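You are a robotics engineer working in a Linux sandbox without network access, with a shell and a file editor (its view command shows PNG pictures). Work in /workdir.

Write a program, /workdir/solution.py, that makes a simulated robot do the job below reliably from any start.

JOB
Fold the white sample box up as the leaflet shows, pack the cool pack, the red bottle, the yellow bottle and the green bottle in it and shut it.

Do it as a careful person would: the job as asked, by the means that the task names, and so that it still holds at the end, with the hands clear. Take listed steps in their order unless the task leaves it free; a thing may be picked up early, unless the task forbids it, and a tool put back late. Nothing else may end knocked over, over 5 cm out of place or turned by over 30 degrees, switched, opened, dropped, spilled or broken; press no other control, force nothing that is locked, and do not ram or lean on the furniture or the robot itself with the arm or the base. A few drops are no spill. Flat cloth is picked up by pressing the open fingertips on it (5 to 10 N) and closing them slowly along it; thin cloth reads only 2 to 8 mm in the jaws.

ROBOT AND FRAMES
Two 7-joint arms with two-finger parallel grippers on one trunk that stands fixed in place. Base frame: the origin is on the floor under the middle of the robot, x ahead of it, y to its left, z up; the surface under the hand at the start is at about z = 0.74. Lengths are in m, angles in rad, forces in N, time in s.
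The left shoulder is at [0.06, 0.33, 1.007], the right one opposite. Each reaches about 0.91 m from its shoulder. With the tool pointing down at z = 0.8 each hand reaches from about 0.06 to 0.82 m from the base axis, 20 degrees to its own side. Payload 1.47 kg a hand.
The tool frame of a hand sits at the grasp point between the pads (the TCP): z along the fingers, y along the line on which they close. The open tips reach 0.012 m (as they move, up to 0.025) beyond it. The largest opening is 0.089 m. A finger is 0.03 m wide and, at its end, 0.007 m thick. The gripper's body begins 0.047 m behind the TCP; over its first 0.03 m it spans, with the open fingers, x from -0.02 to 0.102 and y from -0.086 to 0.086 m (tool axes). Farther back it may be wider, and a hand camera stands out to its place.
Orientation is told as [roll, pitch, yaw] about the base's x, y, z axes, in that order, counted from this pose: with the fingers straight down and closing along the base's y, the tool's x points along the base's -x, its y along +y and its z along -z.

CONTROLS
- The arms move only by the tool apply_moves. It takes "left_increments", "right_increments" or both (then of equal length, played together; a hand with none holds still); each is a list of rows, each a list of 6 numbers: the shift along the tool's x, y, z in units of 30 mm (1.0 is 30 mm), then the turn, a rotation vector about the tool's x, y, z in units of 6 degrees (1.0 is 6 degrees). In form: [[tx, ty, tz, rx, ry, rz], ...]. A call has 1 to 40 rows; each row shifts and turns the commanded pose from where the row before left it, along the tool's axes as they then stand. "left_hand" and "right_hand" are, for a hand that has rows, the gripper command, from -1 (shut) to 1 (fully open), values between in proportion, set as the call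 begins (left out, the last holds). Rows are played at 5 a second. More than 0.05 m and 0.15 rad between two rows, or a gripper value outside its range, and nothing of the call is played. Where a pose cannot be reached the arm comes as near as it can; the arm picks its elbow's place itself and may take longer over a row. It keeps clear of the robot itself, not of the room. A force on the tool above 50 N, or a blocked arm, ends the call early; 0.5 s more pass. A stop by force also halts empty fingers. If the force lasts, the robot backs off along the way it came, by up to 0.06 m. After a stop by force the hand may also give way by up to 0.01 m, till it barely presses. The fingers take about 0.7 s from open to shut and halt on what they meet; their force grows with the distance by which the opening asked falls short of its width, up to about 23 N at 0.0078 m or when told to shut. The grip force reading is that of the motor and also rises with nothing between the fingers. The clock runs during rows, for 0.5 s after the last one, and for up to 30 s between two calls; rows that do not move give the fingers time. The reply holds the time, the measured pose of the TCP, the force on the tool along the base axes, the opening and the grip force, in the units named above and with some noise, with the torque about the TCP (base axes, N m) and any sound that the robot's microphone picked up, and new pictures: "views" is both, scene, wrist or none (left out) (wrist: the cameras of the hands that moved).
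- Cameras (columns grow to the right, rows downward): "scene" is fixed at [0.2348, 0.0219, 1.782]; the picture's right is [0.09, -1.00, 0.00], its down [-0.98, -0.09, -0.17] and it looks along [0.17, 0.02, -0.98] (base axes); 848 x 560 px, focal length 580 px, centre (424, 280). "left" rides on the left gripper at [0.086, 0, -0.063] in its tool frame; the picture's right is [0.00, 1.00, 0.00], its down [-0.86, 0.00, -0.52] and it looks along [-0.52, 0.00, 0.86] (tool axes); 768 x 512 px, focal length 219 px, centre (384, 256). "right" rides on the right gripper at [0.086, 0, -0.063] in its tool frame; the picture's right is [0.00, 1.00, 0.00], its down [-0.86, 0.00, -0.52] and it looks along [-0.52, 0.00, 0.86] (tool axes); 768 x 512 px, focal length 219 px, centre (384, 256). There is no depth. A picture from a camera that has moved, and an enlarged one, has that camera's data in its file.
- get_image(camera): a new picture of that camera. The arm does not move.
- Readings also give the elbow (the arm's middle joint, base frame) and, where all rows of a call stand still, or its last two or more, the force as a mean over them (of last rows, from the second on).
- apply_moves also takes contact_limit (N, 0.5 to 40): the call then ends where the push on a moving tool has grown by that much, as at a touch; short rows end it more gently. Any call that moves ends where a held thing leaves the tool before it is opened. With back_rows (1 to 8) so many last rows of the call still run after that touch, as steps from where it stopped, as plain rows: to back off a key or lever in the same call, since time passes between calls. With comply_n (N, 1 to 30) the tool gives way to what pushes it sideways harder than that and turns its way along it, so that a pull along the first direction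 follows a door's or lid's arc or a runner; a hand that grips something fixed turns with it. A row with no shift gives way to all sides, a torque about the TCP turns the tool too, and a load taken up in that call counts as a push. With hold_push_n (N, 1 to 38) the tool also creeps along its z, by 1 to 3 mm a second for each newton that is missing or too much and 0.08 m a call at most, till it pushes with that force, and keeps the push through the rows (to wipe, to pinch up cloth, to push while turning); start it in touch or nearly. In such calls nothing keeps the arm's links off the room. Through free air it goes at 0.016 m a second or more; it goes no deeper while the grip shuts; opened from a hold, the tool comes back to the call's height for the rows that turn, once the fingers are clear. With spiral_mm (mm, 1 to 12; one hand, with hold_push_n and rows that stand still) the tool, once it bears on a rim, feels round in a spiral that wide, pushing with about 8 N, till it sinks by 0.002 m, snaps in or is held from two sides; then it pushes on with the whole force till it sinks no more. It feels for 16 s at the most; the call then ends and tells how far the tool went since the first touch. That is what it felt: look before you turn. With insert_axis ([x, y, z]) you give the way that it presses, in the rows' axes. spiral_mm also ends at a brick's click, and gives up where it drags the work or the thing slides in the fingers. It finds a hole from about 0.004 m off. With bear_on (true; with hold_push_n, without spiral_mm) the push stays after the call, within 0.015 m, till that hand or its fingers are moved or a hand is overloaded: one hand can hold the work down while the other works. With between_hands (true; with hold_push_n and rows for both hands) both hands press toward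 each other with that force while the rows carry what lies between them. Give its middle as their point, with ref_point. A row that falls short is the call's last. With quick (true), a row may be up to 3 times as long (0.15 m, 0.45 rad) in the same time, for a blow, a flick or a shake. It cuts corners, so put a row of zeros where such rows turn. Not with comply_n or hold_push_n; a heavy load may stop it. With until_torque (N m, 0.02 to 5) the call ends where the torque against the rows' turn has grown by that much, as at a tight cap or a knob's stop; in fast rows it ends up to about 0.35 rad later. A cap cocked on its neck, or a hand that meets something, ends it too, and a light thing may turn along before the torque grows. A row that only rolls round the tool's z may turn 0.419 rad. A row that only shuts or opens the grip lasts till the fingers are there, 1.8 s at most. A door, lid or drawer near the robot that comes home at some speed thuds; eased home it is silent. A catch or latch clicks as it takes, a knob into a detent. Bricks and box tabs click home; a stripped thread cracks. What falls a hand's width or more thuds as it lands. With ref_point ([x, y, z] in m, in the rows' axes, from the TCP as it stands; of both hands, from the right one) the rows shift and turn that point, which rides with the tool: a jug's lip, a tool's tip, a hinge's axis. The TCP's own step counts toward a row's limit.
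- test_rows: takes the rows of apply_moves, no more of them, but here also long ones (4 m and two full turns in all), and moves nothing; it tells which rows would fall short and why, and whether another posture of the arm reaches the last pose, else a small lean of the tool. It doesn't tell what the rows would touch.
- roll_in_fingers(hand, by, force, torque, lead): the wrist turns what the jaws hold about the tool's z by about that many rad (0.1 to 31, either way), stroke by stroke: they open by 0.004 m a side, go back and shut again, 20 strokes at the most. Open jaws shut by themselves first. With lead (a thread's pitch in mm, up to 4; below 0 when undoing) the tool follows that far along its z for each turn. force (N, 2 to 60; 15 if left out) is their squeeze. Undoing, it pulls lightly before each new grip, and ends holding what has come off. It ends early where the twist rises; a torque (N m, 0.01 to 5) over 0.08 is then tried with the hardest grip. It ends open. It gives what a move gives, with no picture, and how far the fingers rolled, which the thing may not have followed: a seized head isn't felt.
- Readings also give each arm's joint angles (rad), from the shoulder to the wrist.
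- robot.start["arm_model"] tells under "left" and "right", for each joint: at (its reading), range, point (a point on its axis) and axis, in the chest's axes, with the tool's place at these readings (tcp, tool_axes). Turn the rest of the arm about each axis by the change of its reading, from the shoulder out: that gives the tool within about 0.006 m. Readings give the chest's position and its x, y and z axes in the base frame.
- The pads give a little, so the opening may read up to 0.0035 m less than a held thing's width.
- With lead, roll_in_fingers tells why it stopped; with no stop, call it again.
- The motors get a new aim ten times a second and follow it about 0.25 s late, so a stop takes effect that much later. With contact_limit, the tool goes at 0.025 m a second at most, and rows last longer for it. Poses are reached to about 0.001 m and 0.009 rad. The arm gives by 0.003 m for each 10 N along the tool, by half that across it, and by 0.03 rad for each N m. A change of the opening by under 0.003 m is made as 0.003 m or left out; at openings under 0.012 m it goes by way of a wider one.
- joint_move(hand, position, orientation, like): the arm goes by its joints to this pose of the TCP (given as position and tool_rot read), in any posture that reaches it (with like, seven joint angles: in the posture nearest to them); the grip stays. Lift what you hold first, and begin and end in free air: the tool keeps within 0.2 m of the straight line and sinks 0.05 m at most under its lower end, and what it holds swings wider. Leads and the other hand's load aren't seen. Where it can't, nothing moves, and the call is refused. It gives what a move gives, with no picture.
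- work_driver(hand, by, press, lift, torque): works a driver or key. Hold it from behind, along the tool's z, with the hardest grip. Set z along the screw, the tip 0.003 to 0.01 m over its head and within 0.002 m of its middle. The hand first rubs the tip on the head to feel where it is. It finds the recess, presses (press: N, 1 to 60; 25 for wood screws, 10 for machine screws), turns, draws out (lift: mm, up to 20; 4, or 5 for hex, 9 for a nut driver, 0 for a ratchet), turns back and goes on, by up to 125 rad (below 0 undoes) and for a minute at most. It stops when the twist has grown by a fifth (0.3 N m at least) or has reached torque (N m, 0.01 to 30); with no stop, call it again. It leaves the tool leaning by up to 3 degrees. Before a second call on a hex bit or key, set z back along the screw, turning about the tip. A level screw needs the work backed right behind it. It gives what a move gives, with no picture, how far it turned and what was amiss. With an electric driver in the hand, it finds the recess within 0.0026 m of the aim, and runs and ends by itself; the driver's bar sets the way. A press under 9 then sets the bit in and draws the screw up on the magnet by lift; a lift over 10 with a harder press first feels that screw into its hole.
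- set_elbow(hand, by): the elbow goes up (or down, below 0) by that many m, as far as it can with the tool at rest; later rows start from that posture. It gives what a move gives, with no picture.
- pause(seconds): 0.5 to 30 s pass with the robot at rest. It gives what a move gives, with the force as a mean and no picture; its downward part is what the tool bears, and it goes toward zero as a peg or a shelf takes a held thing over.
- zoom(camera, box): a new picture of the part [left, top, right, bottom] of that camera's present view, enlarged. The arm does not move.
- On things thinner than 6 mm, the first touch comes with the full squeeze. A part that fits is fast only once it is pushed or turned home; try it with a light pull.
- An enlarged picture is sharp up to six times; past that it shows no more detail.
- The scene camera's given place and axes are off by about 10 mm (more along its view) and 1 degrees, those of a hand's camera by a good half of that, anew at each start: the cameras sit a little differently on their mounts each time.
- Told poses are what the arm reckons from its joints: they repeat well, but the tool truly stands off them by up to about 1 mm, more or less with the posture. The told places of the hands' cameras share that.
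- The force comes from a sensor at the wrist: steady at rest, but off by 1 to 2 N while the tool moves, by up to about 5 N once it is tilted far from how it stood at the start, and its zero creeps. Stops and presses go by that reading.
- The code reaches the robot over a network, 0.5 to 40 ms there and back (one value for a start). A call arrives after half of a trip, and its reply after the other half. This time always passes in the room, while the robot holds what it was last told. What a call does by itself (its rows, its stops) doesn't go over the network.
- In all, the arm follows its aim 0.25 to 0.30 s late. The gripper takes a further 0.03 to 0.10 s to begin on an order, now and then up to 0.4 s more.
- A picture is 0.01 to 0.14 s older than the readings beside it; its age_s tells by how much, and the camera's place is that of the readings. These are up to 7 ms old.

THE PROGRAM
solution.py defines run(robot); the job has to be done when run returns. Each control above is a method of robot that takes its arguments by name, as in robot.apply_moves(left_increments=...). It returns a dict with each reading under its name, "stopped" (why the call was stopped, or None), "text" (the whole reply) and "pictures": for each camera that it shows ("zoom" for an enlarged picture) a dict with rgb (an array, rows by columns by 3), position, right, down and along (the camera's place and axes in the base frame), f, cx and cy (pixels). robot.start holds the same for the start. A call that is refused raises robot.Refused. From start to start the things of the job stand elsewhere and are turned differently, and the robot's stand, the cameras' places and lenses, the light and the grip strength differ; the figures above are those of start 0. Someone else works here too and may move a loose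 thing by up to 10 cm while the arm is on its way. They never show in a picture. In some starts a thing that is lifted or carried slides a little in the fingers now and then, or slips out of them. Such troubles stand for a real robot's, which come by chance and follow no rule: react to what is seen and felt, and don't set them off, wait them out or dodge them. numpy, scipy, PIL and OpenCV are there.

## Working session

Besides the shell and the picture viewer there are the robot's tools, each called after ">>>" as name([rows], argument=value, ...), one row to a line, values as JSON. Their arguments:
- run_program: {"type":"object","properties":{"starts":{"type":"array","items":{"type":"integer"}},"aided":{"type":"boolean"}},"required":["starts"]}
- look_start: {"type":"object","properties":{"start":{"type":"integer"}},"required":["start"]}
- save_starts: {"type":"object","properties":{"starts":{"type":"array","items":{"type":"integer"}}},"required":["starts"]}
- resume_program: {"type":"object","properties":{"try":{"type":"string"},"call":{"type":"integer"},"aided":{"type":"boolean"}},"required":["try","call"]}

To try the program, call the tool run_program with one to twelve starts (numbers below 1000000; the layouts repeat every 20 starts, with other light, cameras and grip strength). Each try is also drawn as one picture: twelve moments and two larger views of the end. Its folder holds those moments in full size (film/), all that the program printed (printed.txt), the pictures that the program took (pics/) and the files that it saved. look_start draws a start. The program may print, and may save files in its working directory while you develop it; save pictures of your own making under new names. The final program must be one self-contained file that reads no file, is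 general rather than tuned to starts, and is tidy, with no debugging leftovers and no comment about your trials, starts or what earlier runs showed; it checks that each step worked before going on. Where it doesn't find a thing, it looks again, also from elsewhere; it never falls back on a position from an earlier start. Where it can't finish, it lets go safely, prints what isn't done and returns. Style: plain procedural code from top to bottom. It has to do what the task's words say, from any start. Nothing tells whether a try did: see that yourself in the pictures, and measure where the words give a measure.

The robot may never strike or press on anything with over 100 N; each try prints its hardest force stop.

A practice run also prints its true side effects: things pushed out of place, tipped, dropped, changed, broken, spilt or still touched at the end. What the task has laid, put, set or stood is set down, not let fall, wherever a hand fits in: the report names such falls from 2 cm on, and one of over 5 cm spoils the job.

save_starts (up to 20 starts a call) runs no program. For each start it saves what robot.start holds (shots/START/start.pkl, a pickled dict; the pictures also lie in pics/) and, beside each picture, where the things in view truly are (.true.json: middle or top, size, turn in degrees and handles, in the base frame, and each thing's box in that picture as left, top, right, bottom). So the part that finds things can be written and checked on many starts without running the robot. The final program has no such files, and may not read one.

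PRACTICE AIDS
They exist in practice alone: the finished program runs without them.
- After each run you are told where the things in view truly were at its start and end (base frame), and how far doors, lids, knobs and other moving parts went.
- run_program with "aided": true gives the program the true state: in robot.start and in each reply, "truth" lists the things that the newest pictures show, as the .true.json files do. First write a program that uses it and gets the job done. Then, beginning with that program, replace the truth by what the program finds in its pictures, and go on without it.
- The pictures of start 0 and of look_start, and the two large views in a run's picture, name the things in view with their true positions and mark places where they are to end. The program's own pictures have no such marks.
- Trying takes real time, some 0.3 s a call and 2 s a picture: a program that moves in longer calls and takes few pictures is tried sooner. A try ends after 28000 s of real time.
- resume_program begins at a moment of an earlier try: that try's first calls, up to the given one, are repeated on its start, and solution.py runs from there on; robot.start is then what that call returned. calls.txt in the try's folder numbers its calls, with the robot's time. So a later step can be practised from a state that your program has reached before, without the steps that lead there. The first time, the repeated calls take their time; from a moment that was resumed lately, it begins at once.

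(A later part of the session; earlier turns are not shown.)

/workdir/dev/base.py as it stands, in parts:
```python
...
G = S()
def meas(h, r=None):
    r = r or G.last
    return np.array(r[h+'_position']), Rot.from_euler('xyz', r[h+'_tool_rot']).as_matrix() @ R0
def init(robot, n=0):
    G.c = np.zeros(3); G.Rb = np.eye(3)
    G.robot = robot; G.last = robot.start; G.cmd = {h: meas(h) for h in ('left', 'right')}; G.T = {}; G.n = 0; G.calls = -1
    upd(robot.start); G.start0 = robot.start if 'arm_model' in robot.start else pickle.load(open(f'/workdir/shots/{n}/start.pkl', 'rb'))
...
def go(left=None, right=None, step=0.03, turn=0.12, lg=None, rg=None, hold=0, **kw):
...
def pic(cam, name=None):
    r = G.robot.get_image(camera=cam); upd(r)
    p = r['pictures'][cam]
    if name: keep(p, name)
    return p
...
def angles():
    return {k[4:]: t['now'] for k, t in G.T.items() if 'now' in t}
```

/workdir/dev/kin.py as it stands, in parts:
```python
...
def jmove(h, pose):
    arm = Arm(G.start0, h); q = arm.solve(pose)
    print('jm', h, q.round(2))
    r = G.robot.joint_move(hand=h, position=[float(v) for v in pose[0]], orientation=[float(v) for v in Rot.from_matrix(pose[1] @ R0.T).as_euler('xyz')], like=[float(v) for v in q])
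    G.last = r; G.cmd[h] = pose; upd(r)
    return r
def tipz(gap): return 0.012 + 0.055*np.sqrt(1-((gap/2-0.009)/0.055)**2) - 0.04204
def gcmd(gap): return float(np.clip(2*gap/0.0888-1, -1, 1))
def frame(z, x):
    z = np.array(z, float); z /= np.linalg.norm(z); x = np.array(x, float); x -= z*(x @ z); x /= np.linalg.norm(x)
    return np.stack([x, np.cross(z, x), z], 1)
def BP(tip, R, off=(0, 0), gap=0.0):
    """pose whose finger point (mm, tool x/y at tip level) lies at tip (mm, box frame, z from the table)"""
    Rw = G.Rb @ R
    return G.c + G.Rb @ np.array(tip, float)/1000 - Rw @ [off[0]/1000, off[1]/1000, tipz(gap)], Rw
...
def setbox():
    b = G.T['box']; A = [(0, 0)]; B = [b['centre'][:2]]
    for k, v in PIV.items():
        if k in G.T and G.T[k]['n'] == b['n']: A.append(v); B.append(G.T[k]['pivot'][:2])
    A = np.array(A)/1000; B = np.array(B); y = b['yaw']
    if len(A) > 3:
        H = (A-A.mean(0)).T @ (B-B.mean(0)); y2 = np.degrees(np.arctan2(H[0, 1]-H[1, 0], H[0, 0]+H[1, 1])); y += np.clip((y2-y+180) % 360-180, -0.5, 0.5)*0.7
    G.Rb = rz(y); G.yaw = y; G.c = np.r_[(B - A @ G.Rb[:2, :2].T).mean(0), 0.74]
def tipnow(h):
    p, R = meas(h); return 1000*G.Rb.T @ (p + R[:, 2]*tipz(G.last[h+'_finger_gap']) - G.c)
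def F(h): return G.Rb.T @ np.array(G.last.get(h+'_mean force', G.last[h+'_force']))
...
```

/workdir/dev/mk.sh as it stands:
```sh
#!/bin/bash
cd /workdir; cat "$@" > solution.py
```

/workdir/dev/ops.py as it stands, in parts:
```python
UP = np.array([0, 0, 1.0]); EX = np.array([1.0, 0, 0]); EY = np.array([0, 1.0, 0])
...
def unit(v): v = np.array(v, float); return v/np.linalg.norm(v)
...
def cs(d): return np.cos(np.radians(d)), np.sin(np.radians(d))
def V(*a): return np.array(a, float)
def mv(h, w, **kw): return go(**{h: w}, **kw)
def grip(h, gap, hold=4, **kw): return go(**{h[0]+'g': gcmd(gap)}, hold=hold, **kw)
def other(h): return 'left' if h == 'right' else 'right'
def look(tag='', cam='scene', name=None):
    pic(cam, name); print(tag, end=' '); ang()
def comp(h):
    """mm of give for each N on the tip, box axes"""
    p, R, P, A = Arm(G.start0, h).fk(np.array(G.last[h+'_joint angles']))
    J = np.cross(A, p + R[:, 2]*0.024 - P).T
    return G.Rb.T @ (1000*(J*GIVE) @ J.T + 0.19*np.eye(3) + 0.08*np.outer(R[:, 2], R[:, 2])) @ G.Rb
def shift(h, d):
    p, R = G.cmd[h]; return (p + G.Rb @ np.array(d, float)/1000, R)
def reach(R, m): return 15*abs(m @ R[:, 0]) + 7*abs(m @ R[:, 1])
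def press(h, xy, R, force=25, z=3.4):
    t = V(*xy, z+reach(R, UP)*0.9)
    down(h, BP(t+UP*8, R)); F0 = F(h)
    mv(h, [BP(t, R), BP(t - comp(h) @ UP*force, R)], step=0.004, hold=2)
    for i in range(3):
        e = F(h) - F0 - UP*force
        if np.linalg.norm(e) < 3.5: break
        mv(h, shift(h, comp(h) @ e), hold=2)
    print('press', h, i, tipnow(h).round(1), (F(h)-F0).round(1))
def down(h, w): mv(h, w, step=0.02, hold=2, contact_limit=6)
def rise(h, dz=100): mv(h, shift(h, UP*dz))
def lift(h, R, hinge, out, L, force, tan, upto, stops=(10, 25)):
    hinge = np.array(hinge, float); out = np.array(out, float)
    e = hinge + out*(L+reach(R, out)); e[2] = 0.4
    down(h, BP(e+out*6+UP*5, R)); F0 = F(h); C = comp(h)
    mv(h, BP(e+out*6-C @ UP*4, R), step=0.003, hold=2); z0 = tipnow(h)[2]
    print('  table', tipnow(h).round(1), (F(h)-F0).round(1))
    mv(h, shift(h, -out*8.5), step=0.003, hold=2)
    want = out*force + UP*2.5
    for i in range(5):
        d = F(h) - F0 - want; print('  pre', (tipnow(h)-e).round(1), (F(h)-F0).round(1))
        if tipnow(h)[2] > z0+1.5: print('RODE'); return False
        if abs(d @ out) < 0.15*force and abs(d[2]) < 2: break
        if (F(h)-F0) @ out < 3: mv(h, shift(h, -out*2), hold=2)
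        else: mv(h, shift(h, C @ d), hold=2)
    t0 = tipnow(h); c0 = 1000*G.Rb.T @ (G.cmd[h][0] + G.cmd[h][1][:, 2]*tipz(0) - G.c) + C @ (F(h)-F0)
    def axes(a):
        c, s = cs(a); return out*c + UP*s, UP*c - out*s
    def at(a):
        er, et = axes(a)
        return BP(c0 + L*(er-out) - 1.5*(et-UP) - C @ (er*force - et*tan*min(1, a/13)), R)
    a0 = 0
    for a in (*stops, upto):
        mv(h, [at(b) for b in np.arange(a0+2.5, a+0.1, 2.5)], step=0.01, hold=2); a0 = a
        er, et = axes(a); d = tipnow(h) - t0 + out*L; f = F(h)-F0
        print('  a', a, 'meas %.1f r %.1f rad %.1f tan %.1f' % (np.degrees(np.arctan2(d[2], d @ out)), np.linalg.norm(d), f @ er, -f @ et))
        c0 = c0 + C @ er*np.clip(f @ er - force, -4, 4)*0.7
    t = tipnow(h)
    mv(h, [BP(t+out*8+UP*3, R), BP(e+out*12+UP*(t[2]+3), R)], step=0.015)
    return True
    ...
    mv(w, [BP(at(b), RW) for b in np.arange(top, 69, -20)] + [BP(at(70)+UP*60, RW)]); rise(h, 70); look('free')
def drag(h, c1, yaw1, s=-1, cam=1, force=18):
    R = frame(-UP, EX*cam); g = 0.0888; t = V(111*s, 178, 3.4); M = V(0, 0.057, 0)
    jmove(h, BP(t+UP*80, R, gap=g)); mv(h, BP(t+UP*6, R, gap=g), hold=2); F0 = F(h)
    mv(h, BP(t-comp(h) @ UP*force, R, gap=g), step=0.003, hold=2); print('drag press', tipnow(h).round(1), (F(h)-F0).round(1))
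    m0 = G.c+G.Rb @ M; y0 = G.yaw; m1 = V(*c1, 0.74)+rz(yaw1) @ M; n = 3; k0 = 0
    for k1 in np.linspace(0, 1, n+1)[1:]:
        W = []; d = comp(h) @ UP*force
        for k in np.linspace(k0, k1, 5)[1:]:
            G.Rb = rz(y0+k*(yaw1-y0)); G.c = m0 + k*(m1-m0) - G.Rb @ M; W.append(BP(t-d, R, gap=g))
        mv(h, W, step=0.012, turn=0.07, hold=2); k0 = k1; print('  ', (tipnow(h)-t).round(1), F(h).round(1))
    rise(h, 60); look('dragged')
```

```bash
cd /workdir; python3 - <<'E'
s=open('dev/ops.py').read()
a=s.index('def lift('); b=s.index('def drag(')
s=s[:a]+'''def lift(h, R, hinge, out, L, force, tan, upto, stops=(12.5,), gap=0.0):
    hinge = np.array(hinge, float); out = np.array(out, float)
    e = hinge + out*(L+reach(R, out)+500*gap); e[2] = 0.4
    down(h, BP(e+out*6+UP*5, R, gap=gap)); F0 = F(h); C = comp(h)
    mv(h, [BP(e+out*6-C @ UP*4, R, gap=gap), BP(e-out*3.5-C @ UP*4, R, gap=gap)], step=0.003, hold=2)
    want = out*force + UP*2.5
    for i in range(5):
        d = F(h) - F0 - want; print('  pre', (tipnow(h)-e).round(1), (F(h)-F0).round(1))
        if tipnow(h)[2] > 1.8: raise RuntimeError('RODE')
        if abs(d @ out) < 0.2*force and abs(d[2]) < 2: break
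        if (F(h)-F0) @ out < 3: mv(h, shift(h, -out*2.5), hold=2)
        else: mv(h, shift(h, C @ d), hold=2)
    t0 = tipnow(h); c0 = 1000*G.Rb.T @ (G.cmd[h][0] + G.cmd[h][1][:, 2]*tipz(gap) - G.c) + C @ (F(h)-F0)
    def axes(a):
        c, s = cs(a); return out*c + UP*s, UP*c - out*s
    def at(a):
        er, et = axes(a)
        return BP(c0 + L*(er-out) - 1.5*(et-UP) - C @ (er*force*min(1, 2.4-a/30) - et*tan*min(1, a/13)), R, gap=gap)
    a0 = 0
    for a in (*stops, upto):
        mv(h, [at(b) for b in np.arange(a0+2.5, a+0.1, 2.5)], step=0.01, hold=2); a0 = a
        er, et = axes(a); d = tipnow(h) - t0 + out*L; f = F(h)-F0
        print('  a', a, 'meas %.1f r %.1f rad %.1f tan %.1f' % (np.degrees(np.arctan2(d[2], d @ out)), np.linalg.norm(d), f @ er, -f @ et))
        c0 = c0 + C @ er*np.clip(f @ er - force, -4, 4)*0.7
    return F0
def holdR(h): return frame([0.12, 0, -1], [0, 1, 0]) if h == 'left' else frame([-0.45, 0.1, -1], [0, 1, 0])
def fold(w, RW, hinge, out, L, hxy, RH, force=11, tan=4.5, top=145):
    h = other(w); hinge = V(*hinge, 1.5); out = V(*out, 0); half = reach(RW, out)
    go(**{h: BP([*hxy, 60], RH), w: BP(hinge+out*(L+half+6)+UP*60, RW)})
    press(h, hxy, RH, 30)
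    F0 = lift(w, RW, hinge, out, L, force, tan, 55)
    r = L-7
    def at(th):
        c, sn = cs(th)
        if th < 90: return hinge + out*(L*c+1.5*sn+half) + UP*min(r, L*sn-2-(th-55)/5)
        return hinge + out*(r*c+1.5*sn+half) + UP*(r*sn-1.5*c)
    mv(w, [BP(at(t), RW) for t in range(60, 91, 10)], step=0.012, hold=2); print('  90', tipnow(w).round(1), (F(w)-F0).round(1))
    mv(w, [BP(at(t), RW) for t in np.linspace(100, top, 7)], step=0.012, hold=2); print('  top', tipnow(w).round(1), (F(w)-F0).round(1)); look('held')
    mv(w, [BP(at(t), RW) for t in np.linspace(top, 90, 5)] + [BP(hinge+out*35+UP*(r+3), RW), BP(hinge+out*38+UP*70, RW)], step=0.015); rise(h, 80); look('free')
def side(s, w):
    fold(w, frame([0, 0, -1], [0, 1, 0]), (96.5*s, 0), (s, 0), 43, (-55 if s > 0 else 40, 0), holdR(other(w)))
def ear(s, t, w, top=170, hxy=None):
    """s: +1 right, t: -1 front / +1 back"""
    h = other(w); hxy = hxy or [-45*s, -25*t]; RH = holdR(h); RW = frame(-UP, EY)
    o = V(96.5*s, 65.8*t, 7)
    def at(a, gap=0, r=34):
        c, sn = cs(a); d = c*t*EY - sn*s*EX; m = -sn*t*EY - c*s*EX
        return o + r*d - m*(1.5+gap+reach(RW, m))
    go(**{h: BP([*hxy, 70], RH), w: BP(at(0, 33)+UP*60, RW)})
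    press(h, hxy, RH, 20)
    down(w, BP(at(0, 33), RW)); F0 = F(w)
    mv(w, [BP(at(b), RW) for b in np.arange(0, 41, 10)], step=0.012, hold=2); print('  40', tipnow(w).round(1), (F(w)-F0).round(1)); look('held')
    mv(w, [BP(at(b), RW) for b in np.arange(50, top+1, 10)], step=0.012, hold=2); print('  top', tipnow(w).round(1), (F(w)-F0).round(1)); look('held')
    mv(w, [BP(at(b), RW) for b in np.arange(top, 69, -20)] + [BP(at(70)+UP*70, RW)]); rise(h, 80); look('free')
def front(w='left', x0=-10):
    h = other(w); RW = frame(-UP, -EX); RH = holdR(h); g = 0.036; half = 25
    def P(y, z): return BP([x0, y-half, z], RW, gap=g)
    def see(tag):
        pic(w, 'f'+tag); look(tag+' %s %s' % ((tipnow(w)+EY*half).round(1), (F(w)-F0).round(1)))
    go(**{h: BP([48, 25, 70], RH), w: P(-165, 60), w[0]+'g': gcmd(g)})
    press(h, [48, 25], RH, 30)
    F0 = lift(w, RW, [x0, -69, 1.5], -EY, 90.3, 7, 2.9, 55, gap=g); see('55')
    mv(w, [P(-69-90.3*cs(a)[0]-1.5, min(82, 90.3*cs(a)[1]-(a-55)/3)) for a in range(60, 91, 5)], step=0.012, hold=2); see('90')
    for aa in ((10, 20, 30), (40, 50, 60), (70, 80, 90)):
        mv(w, [P(-69+38*cs(a)[1]-1.5*cs(a)[0], 44.7+38*cs(a)[0]+1.5*cs(a)[1]) for a in aa], step=0.008, hold=2); see('a%d' % aa[-1])
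    for z in (36, 24, 12):
        mv(w, P(-31, z), step=0.004, hold=2); see('z%d' % z)
    rise(h, 80)
    r = go(left=BP([x0, -65.6, 12], RW, gap=g), lg=-1, hold=4); print(r['left_finger_gap']); print(r['text'][-600:]); see('shut')
    grip(w, 0.03); rise(w, 90); see('free')
'''+s[b:]
open('dev/ops.py','w').write(s)
E
cat > dev/e8.py <<'E'
def run(robot):
    init(robot, 6); look(); setbox()
    RR = frame([0, 0, -1], [0, 1, 0])
    mv('left', BP([-60, 0, 120], RR))
    jmove('right', BP([170, 0, 120], RR))
    go(lg=-1, rg=-1, hold=3)
    side(1, 'right'); setbox()
    side(-1, 'left'); setbox()
    ear(1, -1, 'right'); setbox()
    ear(-1, -1, 'left'); setbox()
    front()
E
dev/mk.sh dev/base.py dev/kin.py dev/ops.py dev/e8.py
```

```text
(no output)
```

>>> resume_program(try="runs/016_start6", call=9, aided=true)

```text
start 6: the program ran to its end; ended at 177 s after 102 calls; force stops 0; side effects: none; picture: runs/018_start6/film.png
truly, at the start (base frame, m): white sample box middle [0.473, 0.152, 0.741], turned -4.0 degrees; cool pack middle [0.52, -0.296, 0.758], turned -68.0 degrees; white sample box inside top [0.473, 0.154, 0.743], turned -4.0 degrees; red bottle middle [0.421, -0.214, 0.763], turned -68.0 degrees; yellow bottle middle [0.477, -0.191, 0.763], turned -68.0 degrees; green bottle middle [0.532, -0.168, 0.763], turned -68.0 degrees; white sample board middle [0.497, -0.24, 0.744], turned -68.0 degrees; white sample box front wall middle [0.466, 0.061, 0.741], turned to -0.0 degrees (shut 90.0, open 0.0); white sample box left side middle [0.355, 0.16, 0.741], turned to 0.0 degrees (shut 90.0, open 0.0); white sample box wall top middle [0.465, 0.037, 0.741], turned to -0.0 degrees (shut 90.0, open 0.0); white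 sample box back wall middle [0.479, 0.243, 0.741], turned to -0.0 degrees (shut 90.0, open 0.0); white sample box left front ear middle [0.349, 0.067, 0.741], turned to -0.0 degrees (shut 90.0, open 0.0); white sample box inner wall middle [0.463, 0.012, 0.741], turned to 0.0 degrees (shut 90.0, open 0.0); white sample box left back ear middle [0.361, 0.25, 0.741], turned to 0.0 degrees (shut 90.0, open 0.0); white sample box right side middle [0.591, 0.144, 0.741], turned to 0.0 degrees (shut 90.0, open 0.0); white sample box right front ear middle [0.584, 0.051, 0.741], turned to -0.0 degrees (shut 90.0, open 0.0)
truly, at the end (base frame, m): white sample box middle [0.431, 0.212, 0.742], turned -63.0 degrees; cool pack middle [0.52, -0.296, 0.758], turned -68.0 degrees; white sample box inside top [0.433, 0.212, 0.743], turned -63.0 degrees; red bottle middle [0.421, -0.214, 0.763], turned -68.0 degrees; yellow bottle middle [0.477, -0.191, 0.763], turned -68.0 degrees; green bottle middle [0.532, -0.168, 0.763], turned -68.0 degrees; white sample box right side middle [0.484, 0.107, 0.747], turned to 15.9 degrees (shut 90.0, open 0.0); white sample box right back ear middle [0.564, 0.148, 0.747], turned to 0.0 degrees (shut 90.0, open 0.0); white sample box back wall middle [0.512, 0.252, 0.742], turned to 0.0 degrees (shut 90.0, open 0.0); white sample box front wall middle [0.35, 0.171, 0.742], turned to 0.1 degrees (shut 90.0, open 0.0); white sample box wall top middle [0.328, 0.16, 0.742], turned to 0.1 degrees (shut 90.0, open 0.0); white sample box right front ear middle [0.401, 0.065, 0.747], turned to -1.0 degrees (shut 90.0, open 0.0); white sample box inner wall middle [0.306, 0.149, 0.742], turned to -0.1 degrees (shut 90.0, open 0.0); white sample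 box left front ear middle [0.296, 0.275, 0.747], turned to -1.1 degrees (shut 90.0, open 0.0); white sample box left side middle [0.379, 0.317, 0.747], turned to 15.0 degrees (shut 90.0, open 0.0); white sample box right lid wing middle [0.64, 0.195, 0.742], turned to 0.0 degrees (shut 90.0, open 0.0)
truly, parts that move: white sample box front wall turns from 90 (shut) to 0 (open) degrees: -0 at the start, -0 to 1.4 on the way, 0.1 at the end; white sample box left side turns from 90 (shut) to 0 (open) degrees: 0 at the start, 0 to 19.9 on the way, 15 at the end; white sample box wall top turns from 90 (shut) to 0 (open) degrees: -0 at the start, -0 to 0.3 on the way, 0.1 at the end; white sample box back wall turns from 90 (shut) to 0 (open) degrees: -0 at the start, -0 to -0 on the way, 0 at the end; white sample box left front ear turns from 90 (shut) to 0 (open) degrees: -0 at the start, -1.1 to -0 on the way, -1.1 at the end; white sample box inner wall turns from 90 (shut) to 0 (open) degrees: 0 at the start, -0.1 to 0.1 on the way, -0.1 at the end; white sample box left back ear turns from 90 (shut) to 0 (open) degrees: 0 at the start, 0 to 0 on the way, 0 at the end; white sample box right side turns from 90 (shut) to 0 (open) degrees: 0 at the start, 0 to 21.4 on the way, 15.9 at the end
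 -2.7 -0. ]
  pre [-1.4  7.8 -0.1] [ 0.2 -3.1 -0.1]
  pre [-1.4  9.  -1.4] [ 0.8 -3.1 -0. ]
  pre [-0.7 11.5 -0.6] [-0.9 -1.6  2. ]
  a 12.5 meas 13.7 r 87.8 rad 0.2 tan -0.1
  a 55 meas 55.7 r 89.9 rad 0.1 tan 0.3
55 [ -10.6 -106.3   73.7] [-0.1 -0.3 -0.1]     {'left side': 14.9, 'left front ear': -1.1, 'right side': 15.9, 'right front ear': -1.0} [0. 0. 1.] -63.0 0 t 156 call 73
90 [-10.5 -70.5  79.3] [-0.4 -0.2 -0. ]     {'left side': 14.9, 'left front ear': -1.1, 'right side': 15.9, 'right front ear': -1.0} [0. 0. 1.] -63.0 0 t 159 call 76
a30 [ -9.9 -51.2  79.4] [-0.1  0.   0.1]     {'left side': 15.0, 'left front ear': -1.1, 'right side': 15.9, 'right front ear': -1.0} [0. 0. 1.] -63.0 0 t 161 call 79
a60 [-10.1 -36.8  65.7] [ 0.  -0.1  0. ]     {'left side': 15.0, 'left front ear': -1.1, 'right side': 15.9, 'right front ear': -1.0} [0. 0. 1.] -63.0 0 t 163 call 82
a90 [ -9.9 -31.2  47. ] [-0.1 -0.1  0.4]     {'left side': 15.0, 'left front ear': -1.1, 'right side': 15.9, 'right front ear': -1.0} [0. 0. 1.] -63.0 0 t 165 call 85
z36 [-10.5 -30.7  36.7] [-0.3 -0.2  0.2]     {'left side': 15.0, 'left front ear': -1.1, 'right side': 15.9, 'right front ear': -1.0} [0. 0. 1.] -63.0 0 t 167 call 88
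z24 [-10.3 -30.7  25.1] [-0.2  0.   0.2]     {'left side': 15.0, 'left front ear': -1.1, 'right side': 15.9, 'right front ear': -1.0} [0. 0. 1.] -63.0 0 t 168 call 91
z12 [-10.2 -31.2  13. ] [-0.1 -0.2  0.4]     {'left side': 15.0, 'left front ear': -1.1, 'right side': 15.9, 'right front ear': -1.0} [0. 0. 1.] -63.0 0 t 170 call 94
0.0
nt angles: [-0.473, -0.016, 0.878, 2.712, 0.023, 0.44, 2.424]
left_elbow: [0.104, 0.3071, 1.3001]
right_position: [0.4767, 0.168, 0.8211]
right_tool_rot: [-0.426, 0.082, -2.706]
right_force: [0.4, -0.1, -0.3]
right_mean force: [0.61, 0.06, -0.32]
right_moment: [0.04, 0.01, 0.0]
right_finger_gap: 0.0
right_grasp_force: 22.2
right_joint angles: [0.532, 0.661, 0.305, 1.67, 0.325, 0.642, 0.061]
right_elbow: [0.2411, -0.2049, 1.207]
left joints allow a turn about the tool's z of: [5.411, -0.524]
chest position: [0.0001, 0.0001, 1.0069]
chest axes: [[1.0, 0.0, 0.0], [0.0, 1.0, 0.0], [0.0, 0.0, 1.0]]
shut [-10.4 -40.   12.1] [-0.4  0.  -0. ]     {'left side': 15.0, 'left front ear': -1.1, 'right side': 15.9, 'right front ear': -1.0} [ 3. -8.  2.] -63.0 0 t 173 call 98
free [-10.5 -40.2 102. ] [-0.2  0.   0.1]     {'left side': 15.0, 'left front ear': -1.1, 'right side': 15.9, 'right front ear': -1.0} [ 3. -8.  2.] -63.0 0 t 177 call 102
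```

```bash
cd /workdir; head -52 runs/018_start6/printed.txt
```

```text
     {} [453. 229. 742.] -63.0 0 t 16 call 1
jm right [ 0.72  0.59 -0.01  1.46  0.    1.09  0.24]
press left 1 [-55.1   0.1   2.8] [-0.3  0.1 30.6]
  pre [-0.7 -0.8 -0.4] [ 3.1 -0.6  5. ]
  pre [-1.5 -0.7 -0.1] [ 9.3 -0.9  3.8]
  a 12.5 meas 14.2 r 42.5 rad 10.0 tan 3.7
  a 55 meas 64.4 r 40.0 rad 0.7 tan 0.5
  90 [104.8  -1.   37.1] [ 0.1 -0.3 -0.1]
  top [74.6 -1.2 23.2] [ 0.1 -0.1  0. ]
held     {'right side': 21.4} [-0. -0.  1.] -63.0 0 t 50 call 16
free     {'right side': 21.4} [-2. -4.  2.] -63.0 0 t 54 call 19
press right 1 [40.5 -0.8  4.8] [ 0.5 -0.2 29.8]
  pre [ 1.5 -1.2 -0.2] [-6.9  0.5  3. ]
  pre [ 1.6 -1.2 -0.2] [-8.6 -0.4  2.7]
  pre [ 1.9 -1.2 -0.2] [-10.4   0.8   1.8]
  a 12.5 meas 12.1 r 42.8 rad 9.8 tan 3.5
  a 55 meas 57.5 r 42.6 rad 0.2 tan 0.3
  90 [-104.3   -0.    38.2] [-0.  -0.1  0. ]
  top [-74.5  -0.1  23.7] [-0.1  0.2  0.2]
held     {'left side': 19.9, 'right side': 21.4} [ 0. -0.  1.] -63.0 0 t 81 call 32
free     {'left side': 19.9, 'right side': 21.4} [ 3. -8.  2.] -63.0 0 t 85 call 35
press left 0 [-45.4  25.2   3.1] [-0.5 -0.1 16.7]
  40 [  86.4 -102.     7.5] [-2.7 -0.1 -2.2]
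held     {'left side': 19.9, 'right side': 15.8, 'right front ear': -1.0} [-2. -1.  1.] -64.0 0 t 99 call 41
  top [ 78.9 -34.4   7.4] [-2.5  0.  -2.2]
held     {'left side': 19.9, 'right side': 15.8, 'right front ear': -1.0} [-2. -1.  1.] -64.0 0 t 103 call 43
free     {'left side': 19.9, 'right side': 15.9, 'right front ear': -1.0} [-2. -3.  2.] -64.0 0 t 106 call 46
press right 1 [45.1 24.8  4.8] [-0.1  0.5 19.2]
  40 [ -86.9 -102.3    8.1] [ 1.4 -0.2 -1.6]
held     {'left side': 14.9, 'left front ear': -1.1, 'right side': 15.9, 'right front ear': -1.0} [ 3. -0.  1.] -63.0 0 t 120 call 53
  top [-79.6 -34.    7.6] [ 1.5 -0.4 -1.6]
held     {'left side': 14.9, 'left front ear': -1.1, 'right side': 15.9, 'right front ear': -1.0} [ 3. -0.  1.] -63.0 0 t 124 call 55
free     {'left side': 14.9, 'left front ear': -1.1, 'right side': 15.9, 'right front ear': -1.0} [ 3. -5.  2.] -63.0 0 t 128 call 58
press right 1 [49.  25.3  4.6] [ 0.8 -1.2 30.7]
  pre [-1.2  3.4 -0.3] [ 0.1 -2.4 -0.1]
  pre [-1.3  5.6 -0.3] [ 0.6 -2.7 -0. ]
  pre [-1.4  7.8 -0.1] [ 0.2 -3.1 -0.1]
  pre [-1.4  9.  -1.4] [ 0.8 -3.1 -0. ]
  pre [-0.7 11.5 -0.6] [-0.9 -1.6  2. ]
  a 12.5 meas 13.7 r 87.8 rad 0.2 tan -0.1
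  a 55 meas 55.7 r 89.9 rad 0.1 tan 0.3
55 [ -10.6 -106.3   73.7] [-0.1 -0.3 -0.1]     {'left side': 14.9, 'left front ear': -1.1, 'right side': 15.9, 'right front ear': -1.0} [0. 0. 1.] -63.0 0 t 156 call 73
90 [-10.5 -70.5  79.3] [-0.4 -0.2 -0. ]     {'left side': 14.9, 'left front ear': -1.1, 'right side': 15.9, 'right front ear': -1.0} [0. 0. 1.] -63.0 0 t 159 call 76
a30 [ -9.9 -51.2  79.4] [-0.1  0.   0.1]     {'left side': 15.0, 'left front ear': -1.1, 'right side': 15.9, 'right front ear': -1.0} [0. 0. 1.] -63.0 0 t 161 call 79
a60 [-10.1 -36.8  65.7] [ 0.  -0.1  0. ]     {'left side': 15.0, 'left front ear': -1.1, 'right side': 15.9, 'right front ear': -1.0} [0. 0. 1.] -63.0 0 t 163 call 82
a90 [ -9.9 -31.2  47. ] [-0.1 -0.1  0.4]     {'left side': 15.0, 'left front ear': -1.1, 'right side': 15.9, 'right front ear': -1.0} [0. 0. 1.] -63.0 0 t 165 call 85
z36 [-10.5 -30.7  36.7] [-0.3 -0.2  0.2]     {'left side': 15.0, 'left front ear': -1.1, 'right side': 15.9, 'right front ear': -1.0} [0. 0. 1.] -63.0 0 t 167 call 88
z24 [-10.3 -30.7  25.1] [-0.2  0.   0.2]     {'left side': 15.0, 'left front ear': -1.1, 'right side': 15.9, 'right front ear': -1.0} [0. 0. 1.] -63.0 0 t 168 call 91
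z12 [-10.2 -31.2  13. ] [-0.1 -0.2  0.4]     {'left side': 15.0, 'left front ear': -1.1, 'right side': 15.9, 'right front ear': -1.0} [0. 0. 1.] -63.0 0 t 170 call 94
0.0
nt angles: [-0.473, -0.016, 0.878, 2.712, 0.023, 0.44, 2.424]
left_elbow: [0.104, 0.3071, 1.3001]
```

```bash
cd /workdir; python3 - <<'E'
s=open('dev/ops.py').read()
s=s.replace("er*force*min(1, 2.4-a/30) -","er*force -")
s=s.replace("        if abs(d @ out) < 0.2*force and abs(d[2]) < 2: break\n","        if tipnow(h)[2] < -0.4: d[2] = max(d[2], 0)\n        if abs(d @ out) < 0.15*force and abs(d[2]) < 2.5: break\n")
s=s.replace("""        c0 = c0 + C @ er*np.clip(f @ er - force, -4, 4)*0.7
    return F0""","""        c0 = c0 + C @ er*np.clip(f @ er - force, -4, 4)*0.7
    t = tipnow(h)
    mv(h, [BP(t+out*8, R), BP(e+out*5+UP*t[2], R), BP(e+out*5+UP*2.5, R)], step=0.01)
    return F0""")
s=s.replace("F0 = lift(w, RW, hinge, out, L, force, tan, 55)","F0 = lift(w, RW, hinge, out, L, force, tan, 45)").replace("force=11, tan=4.5, top=145","force=12, tan=4.5, top=145")
s=s.replace("UP*min(r, L*sn-2-(th-55)/5)","UP*min(r, L*sn-9)").replace("for t in range(60, 91, 10)]","for t in range(15, 91, 5)]")
a=s.index('def front('); b=s.index('def drag(')
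s=s[:a]+'''def front(w='left', x0=-10):
    h = other(w); RW = frame(-UP, -EX); RH = holdR(h); half = 7
    def P(y, z): return BP([x0, y-half, z], RW)
    def see(tag):
        pic(w, 'f'+tag); look(tag+' %s %s g %.1f' % ((tipnow(w)).round(1), (F(w)-F0).round(1), 1000*G.last[w+'_finger_gap']))
    go(**{h: BP([48, 25, 70], RH), w: P(-165, 60)})
    press(h, [48, 25], RH, 30)
    F0 = lift(w, RW, [x0, -69, 1.5], -EY, 90.3, 8, 2.9, 32.5); look('lifted')
    mv(w, [P(-69-90.3*cs(a)[0]-1.5*cs(a)[1], min(75, 90.3*cs(a)[1]-12)) for a in range(10, 91, 5)], step=0.012, hold=2); see('90')
    for aa in ((10, 20, 30), (40, 50, 60), (70, 80, 90)):
        mv(w, [P(-69+30*cs(a)[1]-1.5*cs(a)[0], 44.7+30*cs(a)[0]+1.5*cs(a)[1]) for a in aa], step=0.008, hold=2); see('a%d' % aa[-1])
    g = 0.042
    mv(w, BP([x0, -54, 46], RW, gap=g), lg=gcmd(g), step=0.004, hold=3); see('open')
    for z in (36, 24, 12):
        mv(w, BP([x0, -54, z], RW, gap=g), step=0.004, hold=2); see('z%d' % z)
    rise(h, 80)
    r = go(left=BP([x0, -65.6, 12], RW, gap=g), lg=-1, hold=4); print([k for k in r if 'left' not in k and 'right' not in k], r['text'][:200]); see('shut')
    grip(w, 0.03); rise(w, 90); see('free')
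'''+s[b:]
open('dev/ops.py','w').write(s)
E
dev/mk.sh dev/base.py dev/kin.py dev/ops.py dev/e8.py
```

```text
(no output)
```

>>> resume_program(try="runs/016_start6", call=9, aided=true)

```text
start 6: the program ran to its end; ended at 182 s after 103 calls; force stops 0; side effects: none; picture: runs/019_start6/film.png
truly, at the start (base frame, m): white sample box middle [0.473, 0.152, 0.741], turned -4.0 degrees; cool pack middle [0.52, -0.296, 0.758], turned -68.0 degrees; white sample box inside top [0.473, 0.154, 0.743], turned -4.0 degrees; red bottle middle [0.421, -0.214, 0.763], turned -68.0 degrees; yellow bottle middle [0.477, -0.191, 0.763], turned -68.0 degrees; green bottle middle [0.532, -0.168, 0.763], turned -68.0 degrees; white sample board middle [0.497, -0.24, 0.744], turned -68.0 degrees; white sample box front wall middle [0.466, 0.061, 0.741], turned to -0.0 degrees (shut 90.0, open 0.0); white sample box left side middle [0.355, 0.16, 0.741], turned to 0.0 degrees (shut 90.0, open 0.0); white sample box wall top middle [0.465, 0.037, 0.741], turned to -0.0 degrees (shut 90.0, open 0.0); white sample box back wall middle [0.479, 0.243, 0.741], turned to -0.0 degrees (shut 90.0, open 0.0); white sample box left front ear middle [0.349, 0.067, 0.741], turned to -0.0 degrees (shut 90.0, open 0.0); white sample box inner wall middle [0.463, 0.012, 0.741], turned to 0.0 degrees (shut 90.0, open 0.0); white sample box left back ear middle [0.361, 0.25, 0.741], turned to 0.0 degrees (shut 90.0, open 0.0); white sample box right side middle [0.591, 0.144, 0.741], turned to 0.0 degrees (shut 90.0, open 0.0); white sample box right front ear middle [0.584, 0.051, 0.741], turned to -0.0 degrees (shut 90.0, open 0.0)
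truly, at the end (base frame, m): white sample box middle [0.432, 0.218, 0.742], turned -64.0 degrees; cool pack middle [0.52, -0.296, 0.758], turned -68.0 degrees; white sample box inside top [0.433, 0.219, 0.743], turned -64.0 degrees; red bottle middle [0.421, -0.214, 0.763], turned -68.0 degrees; yellow bottle middle [0.477, -0.191, 0.763], turned -68.0 degrees; green bottle middle [0.532, -0.168, 0.763], turned -68.0 degrees; white sample box right side middle [0.48, 0.121, 0.759], turned to 55.6 degrees (shut 90.0, open 0.0); white sample box right front ear middle [0.41, 0.111, 0.775], turned to 87.7 degrees (shut 90.0, open 0.0); white sample box right back ear middle [0.561, 0.161, 0.759], turned to -1.0 degrees (shut 90.0, open 0.0); white sample box left front ear middle [0.336, 0.261, 0.772], turned to 87.5 degrees (shut 90.0, open 0.0); white sample box back wall middle [0.513, 0.259, 0.742], turned to 0.0 degrees (shut 90.0, open 0.0); white sample box front wall middle [0.35, 0.178, 0.742], turned to 0.2 degrees (shut 90.0, open 0.0); white sample box wall top middle [0.328, 0.167, 0.742], turned to -0.3 degrees (shut 90.0, open 0.0); white sample box inner wall middle [0.306, 0.156, 0.742], turned to -0.1 degrees (shut 90.0, open 0.0); white sample box left side middle [0.385, 0.313, 0.761], turned to 65.0 degrees (shut 90.0, open 0.0); white sample box right lid wing middle [0.64, 0.201, 0.742], turned to 0.0 degrees (shut 90.0, open 0.0)
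truly, parts that move: white sample box front wall turns from 90 (shut) to 0 (open) degrees: -0 at the start, -0 to 7.9 on the way, 0.2 at the end; white sample box left side turns from 90 (shut) to 0 (open) degrees: 0 at the start, 0 to 139.2 on the way, 65 at the end; white sample box wall top turns from 90 (shut) to 0 (open) degrees: -0 at the start, -0.3 to 5.6 on the way, -0.3 at the end; white sample box back wall turns from 90 (shut) to 0 (open) degrees: -0 at the start, -0 to 0.1 on the way, 0 at the end; white sample box left front ear turns from 90 (shut) to 0 (open) degrees: -0 at the start, -9.2 to 167.3 on the way, 87.5 at the end; white sample box inner wall turns from 90 (shut) to 0 (open) degrees: 0 at the start, -0.1 to 4.8 on the way, -0.1 at the end; white sample box left back ear turns from 90 (shut) to 0 (open) degrees: 0 at the start, -9.2 to 0 on the way, -0.7 at the end; white sample box right side turns from 90 (shut) to 0 (open) degrees: 0 at the start, 0 to 136.2 on the way, 55.6 at the end
9  75.1] [-0.1 -0.1  0.2] g 0.0     {'left back ear': -0.7, 'left side': 65.0, 'right back ear': -1.0, 'left front ear': 87.6, 'right side': 55.6, 'right front ear': 87.7} [-0.  0.  1.] -63.0 0 t 162 call 74
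a30 [-10.  -62.7  71.6] [-0.3 -0.1  0. ] g 0.0     {'left back ear': -0.7, 'left side': 65.0, 'right back ear': -1.0, 'left front ear': 87.6, 'right side': 55.6, 'right front ear': 87.7} [-0.  0.  1.] -63.0 0 t 164 call 77
a60 [ -9.8 -51.6  61.5] [-0.2 -0.1 -0.1] g 0.0     {'left back ear': -0.7, 'left side': 65.0, 'right back ear': -1.0, 'left front ear': 87.6, 'right side': 55.6, 'right front ear': 87.7} [-0.  0.  1.] -63.0 0 t 166 call 80
a90 [ -9.9 -47.2  46.4] [ 0.1 -0.  -0. ] g 0.0     {'left back ear': -0.7, 'left side': 65.0, 'right back ear': -1.0, 'left front ear': 87.6, 'right side': 55.6, 'right front ear': 87.7} [-0.  0.  1.] -63.0 0 t 168 call 83
open [-10.  -55.3  46.5] [-0.3  0.2  0. ] g 42.4     {'left back ear': -0.7, 'left side': 65.0, 'right back ear': -1.0, 'left front ear': 87.6, 'right side': 55.6, 'right front ear': 87.7} [-0.  0.  1.] -63.0 0 t 170 call 86
z36 [-10.1 -54.9  35.8] [-0.2 -0.1  0.1] g 42.4     {'left back ear': -0.7, 'left side': 65.0, 'right back ear': -1.0, 'left front ear': 87.6, 'right side': 55.6, 'right front ear': 87.7} [-0.  0.  1.] -63.0 0 t 172 call 89
z24 [-10.4 -55.   23.8] [-0.1 -0.   0. ] g 42.4     {'left back ear': -0.7, 'left side': 65.0, 'right back ear': -1.0, 'left front ear': 87.6, 'right side': 55.6, 'right front ear': 87.7} [-0.  0.  1.] -63.0 0 t 174 call 92
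z12 [-10.3 -55.4  12. ] [0.  0.1 0.2] g 42.4     {'left back ear': -0.7, 'left side': 65.0, 'right back ear': -1.0, 'left front ear': 87.6, 'right side': 55.6, 'right front ear': 87.7} [-0.  0.  1.] -63.0 0 t 176 call 95
['stopped', 'text', 'time', 'chest position', 'chest axes', 'truth', 'pictures'] time: 178.7
left_position: [0.3732, 0.2039, 0.7758]
left_tool_rot: [-0.002, 0.002, -1.099]
left_force: [0.3, -0.2, 0.1]
left_mean force: [0.25, -0.29, 0.16]
left_moment: [0.03, 0.04, -0.01]
left_finge
shut [-10.3 -66.1  11.6] [0.2 0.  0. ] g 0.0     {'left back ear': -0.7, 'left side': 65.0, 'right back ear': -1.0, 'left front ear': 87.5, 'right side': 55.6, 'right front ear': 87.7} [ 4. -7.  2.] -64.0 0 t 179 call 99
free [-10.3 -66.3 100.8] [-0.5 -0.1 -0.1] g 30.0     {'left back ear': -0.7, 'left side': 65.0, 'right back ear': -1.0, 'left front ear': 87.5, 'right side': 55.6, 'right front ear': 87.7} [ 4. -7.  2.] -64.0 0 t 182 call 103
```

```bash
cd /workdir; head -c 3300 $(ls -d runs/* | tail -1)/printed.txt
```

```text
     {} [453. 229. 742.] -63.0 0 t 16 call 1
jm right [ 0.72  0.59 -0.01  1.46  0.    1.09  0.24]
press left 1 [-55.4   0.3   2.6] [-0.3 -0.1 30.5]
  pre [-0.5 -0.7 -0.2] [ 3.1 -0.5  4.9]
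  pre [-1.5 -0.9 -0. ] [10.2 -0.8  2.8]
  pre [-1.8 -0.9 -0. ] [12.3 -0.1  2.8]
  a 12.5 meas 13.4 r 42.3 rad 11.1 tan 3.6
  a 45 meas 45.4 r 42.4 rad 9.4 tan 4.4
  90 [107.9  -1.1  35.7] [ 3.3 -0.2 -1.7]
  top [76.5 -0.5 26.4] [ 3.5 -2.3  5. ]
held     {'right back ear': -3.3, 'right side': 136.2, 'right front ear': -3.3} [-0. -0.  1.] -63.0 0 t 55 call 18
free     {'right back ear': -1.0, 'right side': 70.8, 'right front ear': -1.0} [-3. -3.  2.] -63.0 0 t 59 call 21
press right 1 [45.4  0.6  5. ] [ 1.3 -0.1 29.8]
  pre [-0.6 -1.2 -0.1] [-10.6  -0.2   4.1]
  a 12.5 meas 12.4 r 42.8 rad 10.0 tan 3.8
  a 45 meas 44.9 r 42.1 rad 8.5 tan 4.6
  90 [-105.6   -0.6   38.1] [-3.8  0.1  2.5]
  top [-76.7  -0.3  25.3] [-7.1 -1.3  5.6]
held     {'left back ear': -9.2, 'left side': 139.2, 'right back ear': -1.0, 'left front ear': -9.2, 'right side': 56.5, 'right front ear': -1.0} [-2. -0.  1.] -63.0 0 t 86 call 33
free     {'left back ear': -0.7, 'left side': 72.0, 'right back ear': -1.0, 'left front ear': -0.6, 'right side': 56.5, 'right front ear': -1.0} [-1. -7.  2.] -63.0 0 t 90 call 36
press left 1 [-45.2  24.9   2.8] [ 0.9  0.6 19.5]
  40 [  86.9 -103.3    7.1] [ 0.8 -0.4  0.2]
held     {'left back ear': -0.7, 'left side': 72.0, 'right back ear': -1.0, 'left front ear': -0.6, 'right side': 90.5, 'right front ear': 38.9} [0. 0. 1.] -63.0 0 t 104 call 43
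  top [ 79.6 -34.8   7.4] [-0.5 -0.2  0.4]
held     {'left back ear': -0.7, 'left side': 72.0, 'right back ear': -1.0, 'left front ear': -0.6, 'right side': 63.2, 'right front ear': 167.0} [0. 0. 1.] -63.0 0 t 108 call 45
free     {'left back ear': -0.7, 'left side': 72.0, 'right back ear': -1.0, 'left front ear': -0.6, 'right side': 63.2, 'right front ear': 87.8} [-1. -2.  1.] -63.0 0 t 112 call 48
press right 1 [48.1 24.8  5. ] [-0.   0.9 19.3]
  40 [ -87.8 -102.9    7.6] [-0.8 -0.2 -0.2]
held     {'left back ear': -0.7, 'left side': 90.6, 'right back ear': -1.0, 'left front ear': 38.6, 'right side': 58.7, 'right front ear': 87.8} [-0. -0.  1.] -63.0 0 t 126 call 55
  top [-79.8 -34.6   7.5] [ 0.6 -0.1  0. ]
held     {'left back ear': -0.7, 'left side': 65.0, 'right back ear': -1.0, 'left front ear': 167.3, 'right side': 58.6, 'right front ear': 87.8} [-0. -0.  1.] -63.0 0 t 130 call 57
free     {'left back ear': -0.7, 'left side': 65.0, 'right back ear': -1.0, 'left front ear': 87.6, 'right side': 58.5, 'right front ear': 87.7} [ 0. -4.  2.] -63.0 0 t 134 call 60
press right 1 [48.4 24.2  4.6] [ 0.2 -0.2 29. ]
  pre [-0.9  0.6 -1.2] [ 0.5 -6.   1.5]
  pre [-1.   0.8 -1.2] [ 0.5 -7.5  2.2]
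  a 12.5 meas 13.0 r 90.0 rad 5.9 tan 1.2
  a 32.5 meas 34.2 r 88.5 rad 0.1 tan 0.0
lifted     {'left back ear': -0.7, 'left side': 65.0, 'right back ear': -1.0, 'left front ear': 87.6, 'right side': 55.6, 'right front ear': 87.7} [-0.  0.  1.] -63.0 0 t 158 call 71
90 [-10.4 -77.9  75.1] [-0.1 -0.1  0.2] g 0.0     {'left back ear': -0.7, 'left side': 65.0, 'right back ear': -1.0, 'left front ear': 87.6, 'right side': 55.6, 'right front ear': 87.7} [-0.  0.  1.] -63.0 0 t 162 call 74
a30 [-10.  -62.7  71.6] [-0.3 -0.1  0. ] g
```

```bash
cd /workdir; python3 - <<'E'
s=open('dev/ops.py').read()
s=s.replace("""    print('press', h, i,""","""    G.off[h] = BP(t+UP*1, R)
    print('press', h, i,""")
s=s.replace("def rise(","""def unpress(h, dz=70):
    p, R = G.off[h]; mv(h, G.off[h], step=0.006); mv(h, (p+UP*dz/1000, R))
def rise(""")
s=s.replace("rise(h, 80)","unpress(h)")
s=s.replace("frame([-0.45, 0.1, -1], [0, 1, 0])","frame([-0.22, 0.3, -1], [0, 1, 0])").replace("(-55 if s > 0 else 40, 0)","(-55 if s > 0 else 30, 15)").replace("hxy or [-45*s, -25*t]","hxy or [-45 if s > 0 else 25, -25*t]")
a=s.index('def front('); b=s.index('def drag(')
s=s[:a]+'''def pry(h, R, hinge, out, pt, n, force, tan, upto, stops, auto=False):
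    """pt: contact point on the flat card, n: outward normal of the contact"""
    hinge = V(*hinge, 1.5); out = V(*out, 0); n = unit([*n, 0]); L = (V(*pt, 0)-hinge) @ out
    e = V(*pt, 0.4) + n*reach(R, n)
    down(h, BP(e+n*6+UP*5, R)); F0 = F(h); C = comp(h)
    mv(h, [BP(e+n*6-C @ UP*4, R), BP(e-n*3-C @ UP*4, R)], step=0.003, hold=2)
    want = n*force + UP*2.5
    for i in range(5):
        d = F(h) - F0 - want; print('  pre', (tipnow(h)-e).round(1), (F(h)-F0).round(1))
        if tipnow(h)[2] > 1.8: raise RuntimeError('RODE')
        if tipnow(h)[2] < -0.4: d[2] = max(d[2], 0)
        if abs(d @ n) < 0.15*force and abs(d[2]) < 2.5: break
        if (F(h)-F0) @ n < 3: mv(h, shift(h, -n*2.5), hold=2)
        else: mv(h, shift(h, C @ d), hold=2)
    t0 = tipnow(h); c0 = 1000*G.Rb.T @ (G.cmd[h][0] + G.cmd[h][1][:, 2]*tipz(0) - G.c) + C @ (F(h)-F0)
    def axes(a):
        c, s = cs(a); er = out*c + UP*s; return er, UP*c - out*s, n + (n @ out)*(er-out)
    def at(a):
        er, et, m = axes(a)
        return BP(c0 + L*(er-out) - 1.0*(et-UP) - C @ (m*force - et*tan*min(1, a/13)), R)
    a0 = 0
    for a in (*stops, upto):
        er, et, m = axes((a+a0)/2)
        kw = dict(hold_push_n=force, insert_axis=[float(v) for v in -R.T @ m]) if auto else {}
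        r = mv(h, [at(b) for b in np.linspace(a0, a, int((a-a0)/2.4)+1)[1:]], step=0.01, hold=2, **kw); a0 = a
        if auto: print(r['text'][:150].replace('\\n', ' '), '...', r['text'][-200:].replace('\\n', ' '))
        er, et, m = axes(a); d = tipnow(h) - t0 + out*L; f = F(h)-F0
        print('  a', a, 'meas %.1f r %.1f n %.1f tan %.1f' % (np.degrees(np.arctan2(d[2], d @ out)), np.hypot(d[2], d @ out), f @ m, -f @ et), f.round(1))
        if not auto: c0 = c0 + C @ m*np.clip(f @ m - force, -4, 4)*0.8
    look('pried'); mv(h, shift(h, n*14), step=0.005, hold=2); print('  off', (1000*(meas(h)[0]-G.cmd[h][0])).round(1)); G.cmd[h] = (meas(h)[0], G.cmd[h][1])
    return F0
def front(w='left', x0=-40):
    h = other(w); RW = frame(-UP, -EX); RH = holdR(h); half = 7
    def P(y, z): return BP([x0, y-half, z], RW)
    def see(tag):
        pic(w, 'f'+tag); pic('scene'); a = angles()
        print(tag, tipnow(w).round(1), (F(w)-F0).round(1), 'g %.1f' % (1000*G.last[w+'_finger_gap']), [a.get(k) for k in ('front wall', 'wall top', 'inner wall', 'left side', 'right side', 'left front ear', 'right front ear')])
    n = unit([-1, -0.5, 0]); R1 = frame(-UP, [n[1], -n[0], 0])
    go(**{h: BP([25, -15, 80], RH), w: BP(V(-90.4, -159.3, 80)+n*13, R1)})
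    press(h, [25, -15], RH, 32)
    F0 = pry(w, R1, (0, -69), (0, -1), (-90.4, -159.3), n[:2], 9, 3, 40, (12.5, 25), auto=True); look('lifted')
    unpress(h, 10); press(h, [30, 35], RH, 25)
    mv(w, [BP([-110, -175, 60], R1), P(-170, 60)]); down(w, P(-168, 3)); F0 = F(w)
    mv(w, [P(-69-90.3*cs(a)[0]-1.5*cs(a)[1], min(75, 90.3*cs(a)[1]-12)) for a in range(10, 91, 5)], step=0.012, hold=2); see('90')
    for aa in ((10, 20, 30), (40, 50, 60), (70, 80, 90)):
        mv(w, [P(-69+30*cs(a)[1]-1.5*cs(a)[0], 44.7+30*cs(a)[0]+1.5*cs(a)[1]) for a in aa], step=0.008, hold=2); see('a%d' % aa[-1])
    g = 0.042
    mv(w, BP([x0, -54, 46], RW, gap=g), lg=gcmd(g), step=0.004, hold=3); see('open')
    for z in (36, 24, 12):
        mv(w, BP([x0, -54, z], RW, gap=g), step=0.004, hold=2); see('z%d' % z)
    unpress(h)
    r = go(left=BP([x0, -65.6, 12], RW, gap=g), lg=-1, hold=4); print([k for k in r if 'left' not in k and 'right' not in k]); see('shut')
    grip(w, 0.03); rise(w, 90); see('free')
'''+s[b:]
open('dev/ops.py','w').write(s)
s=open('dev/base.py').read()
s=s.replace("G.c = np.zeros(3);","G.off = {}; G.c = np.zeros(3);")
open('dev/base.py','w').write(s)
E
sed -n 66,72p runs/019_start6/calls.txt
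cat > dev/e8.py <<'E'
def run(robot):
    init(robot, 6); look(); setbox()
    front()
E
dev/mk.sh dev/base.py dev/kin.py dev/ops.py dev/e8.py
```

```text
66 129.9 s get_image
67 132.4 s apply_moves
68 133.6 s apply_moves
69 133.7 s get_image
70 137.1 s apply_moves
71 140.2 s apply_moves
72 143.0 s apply_moves
```

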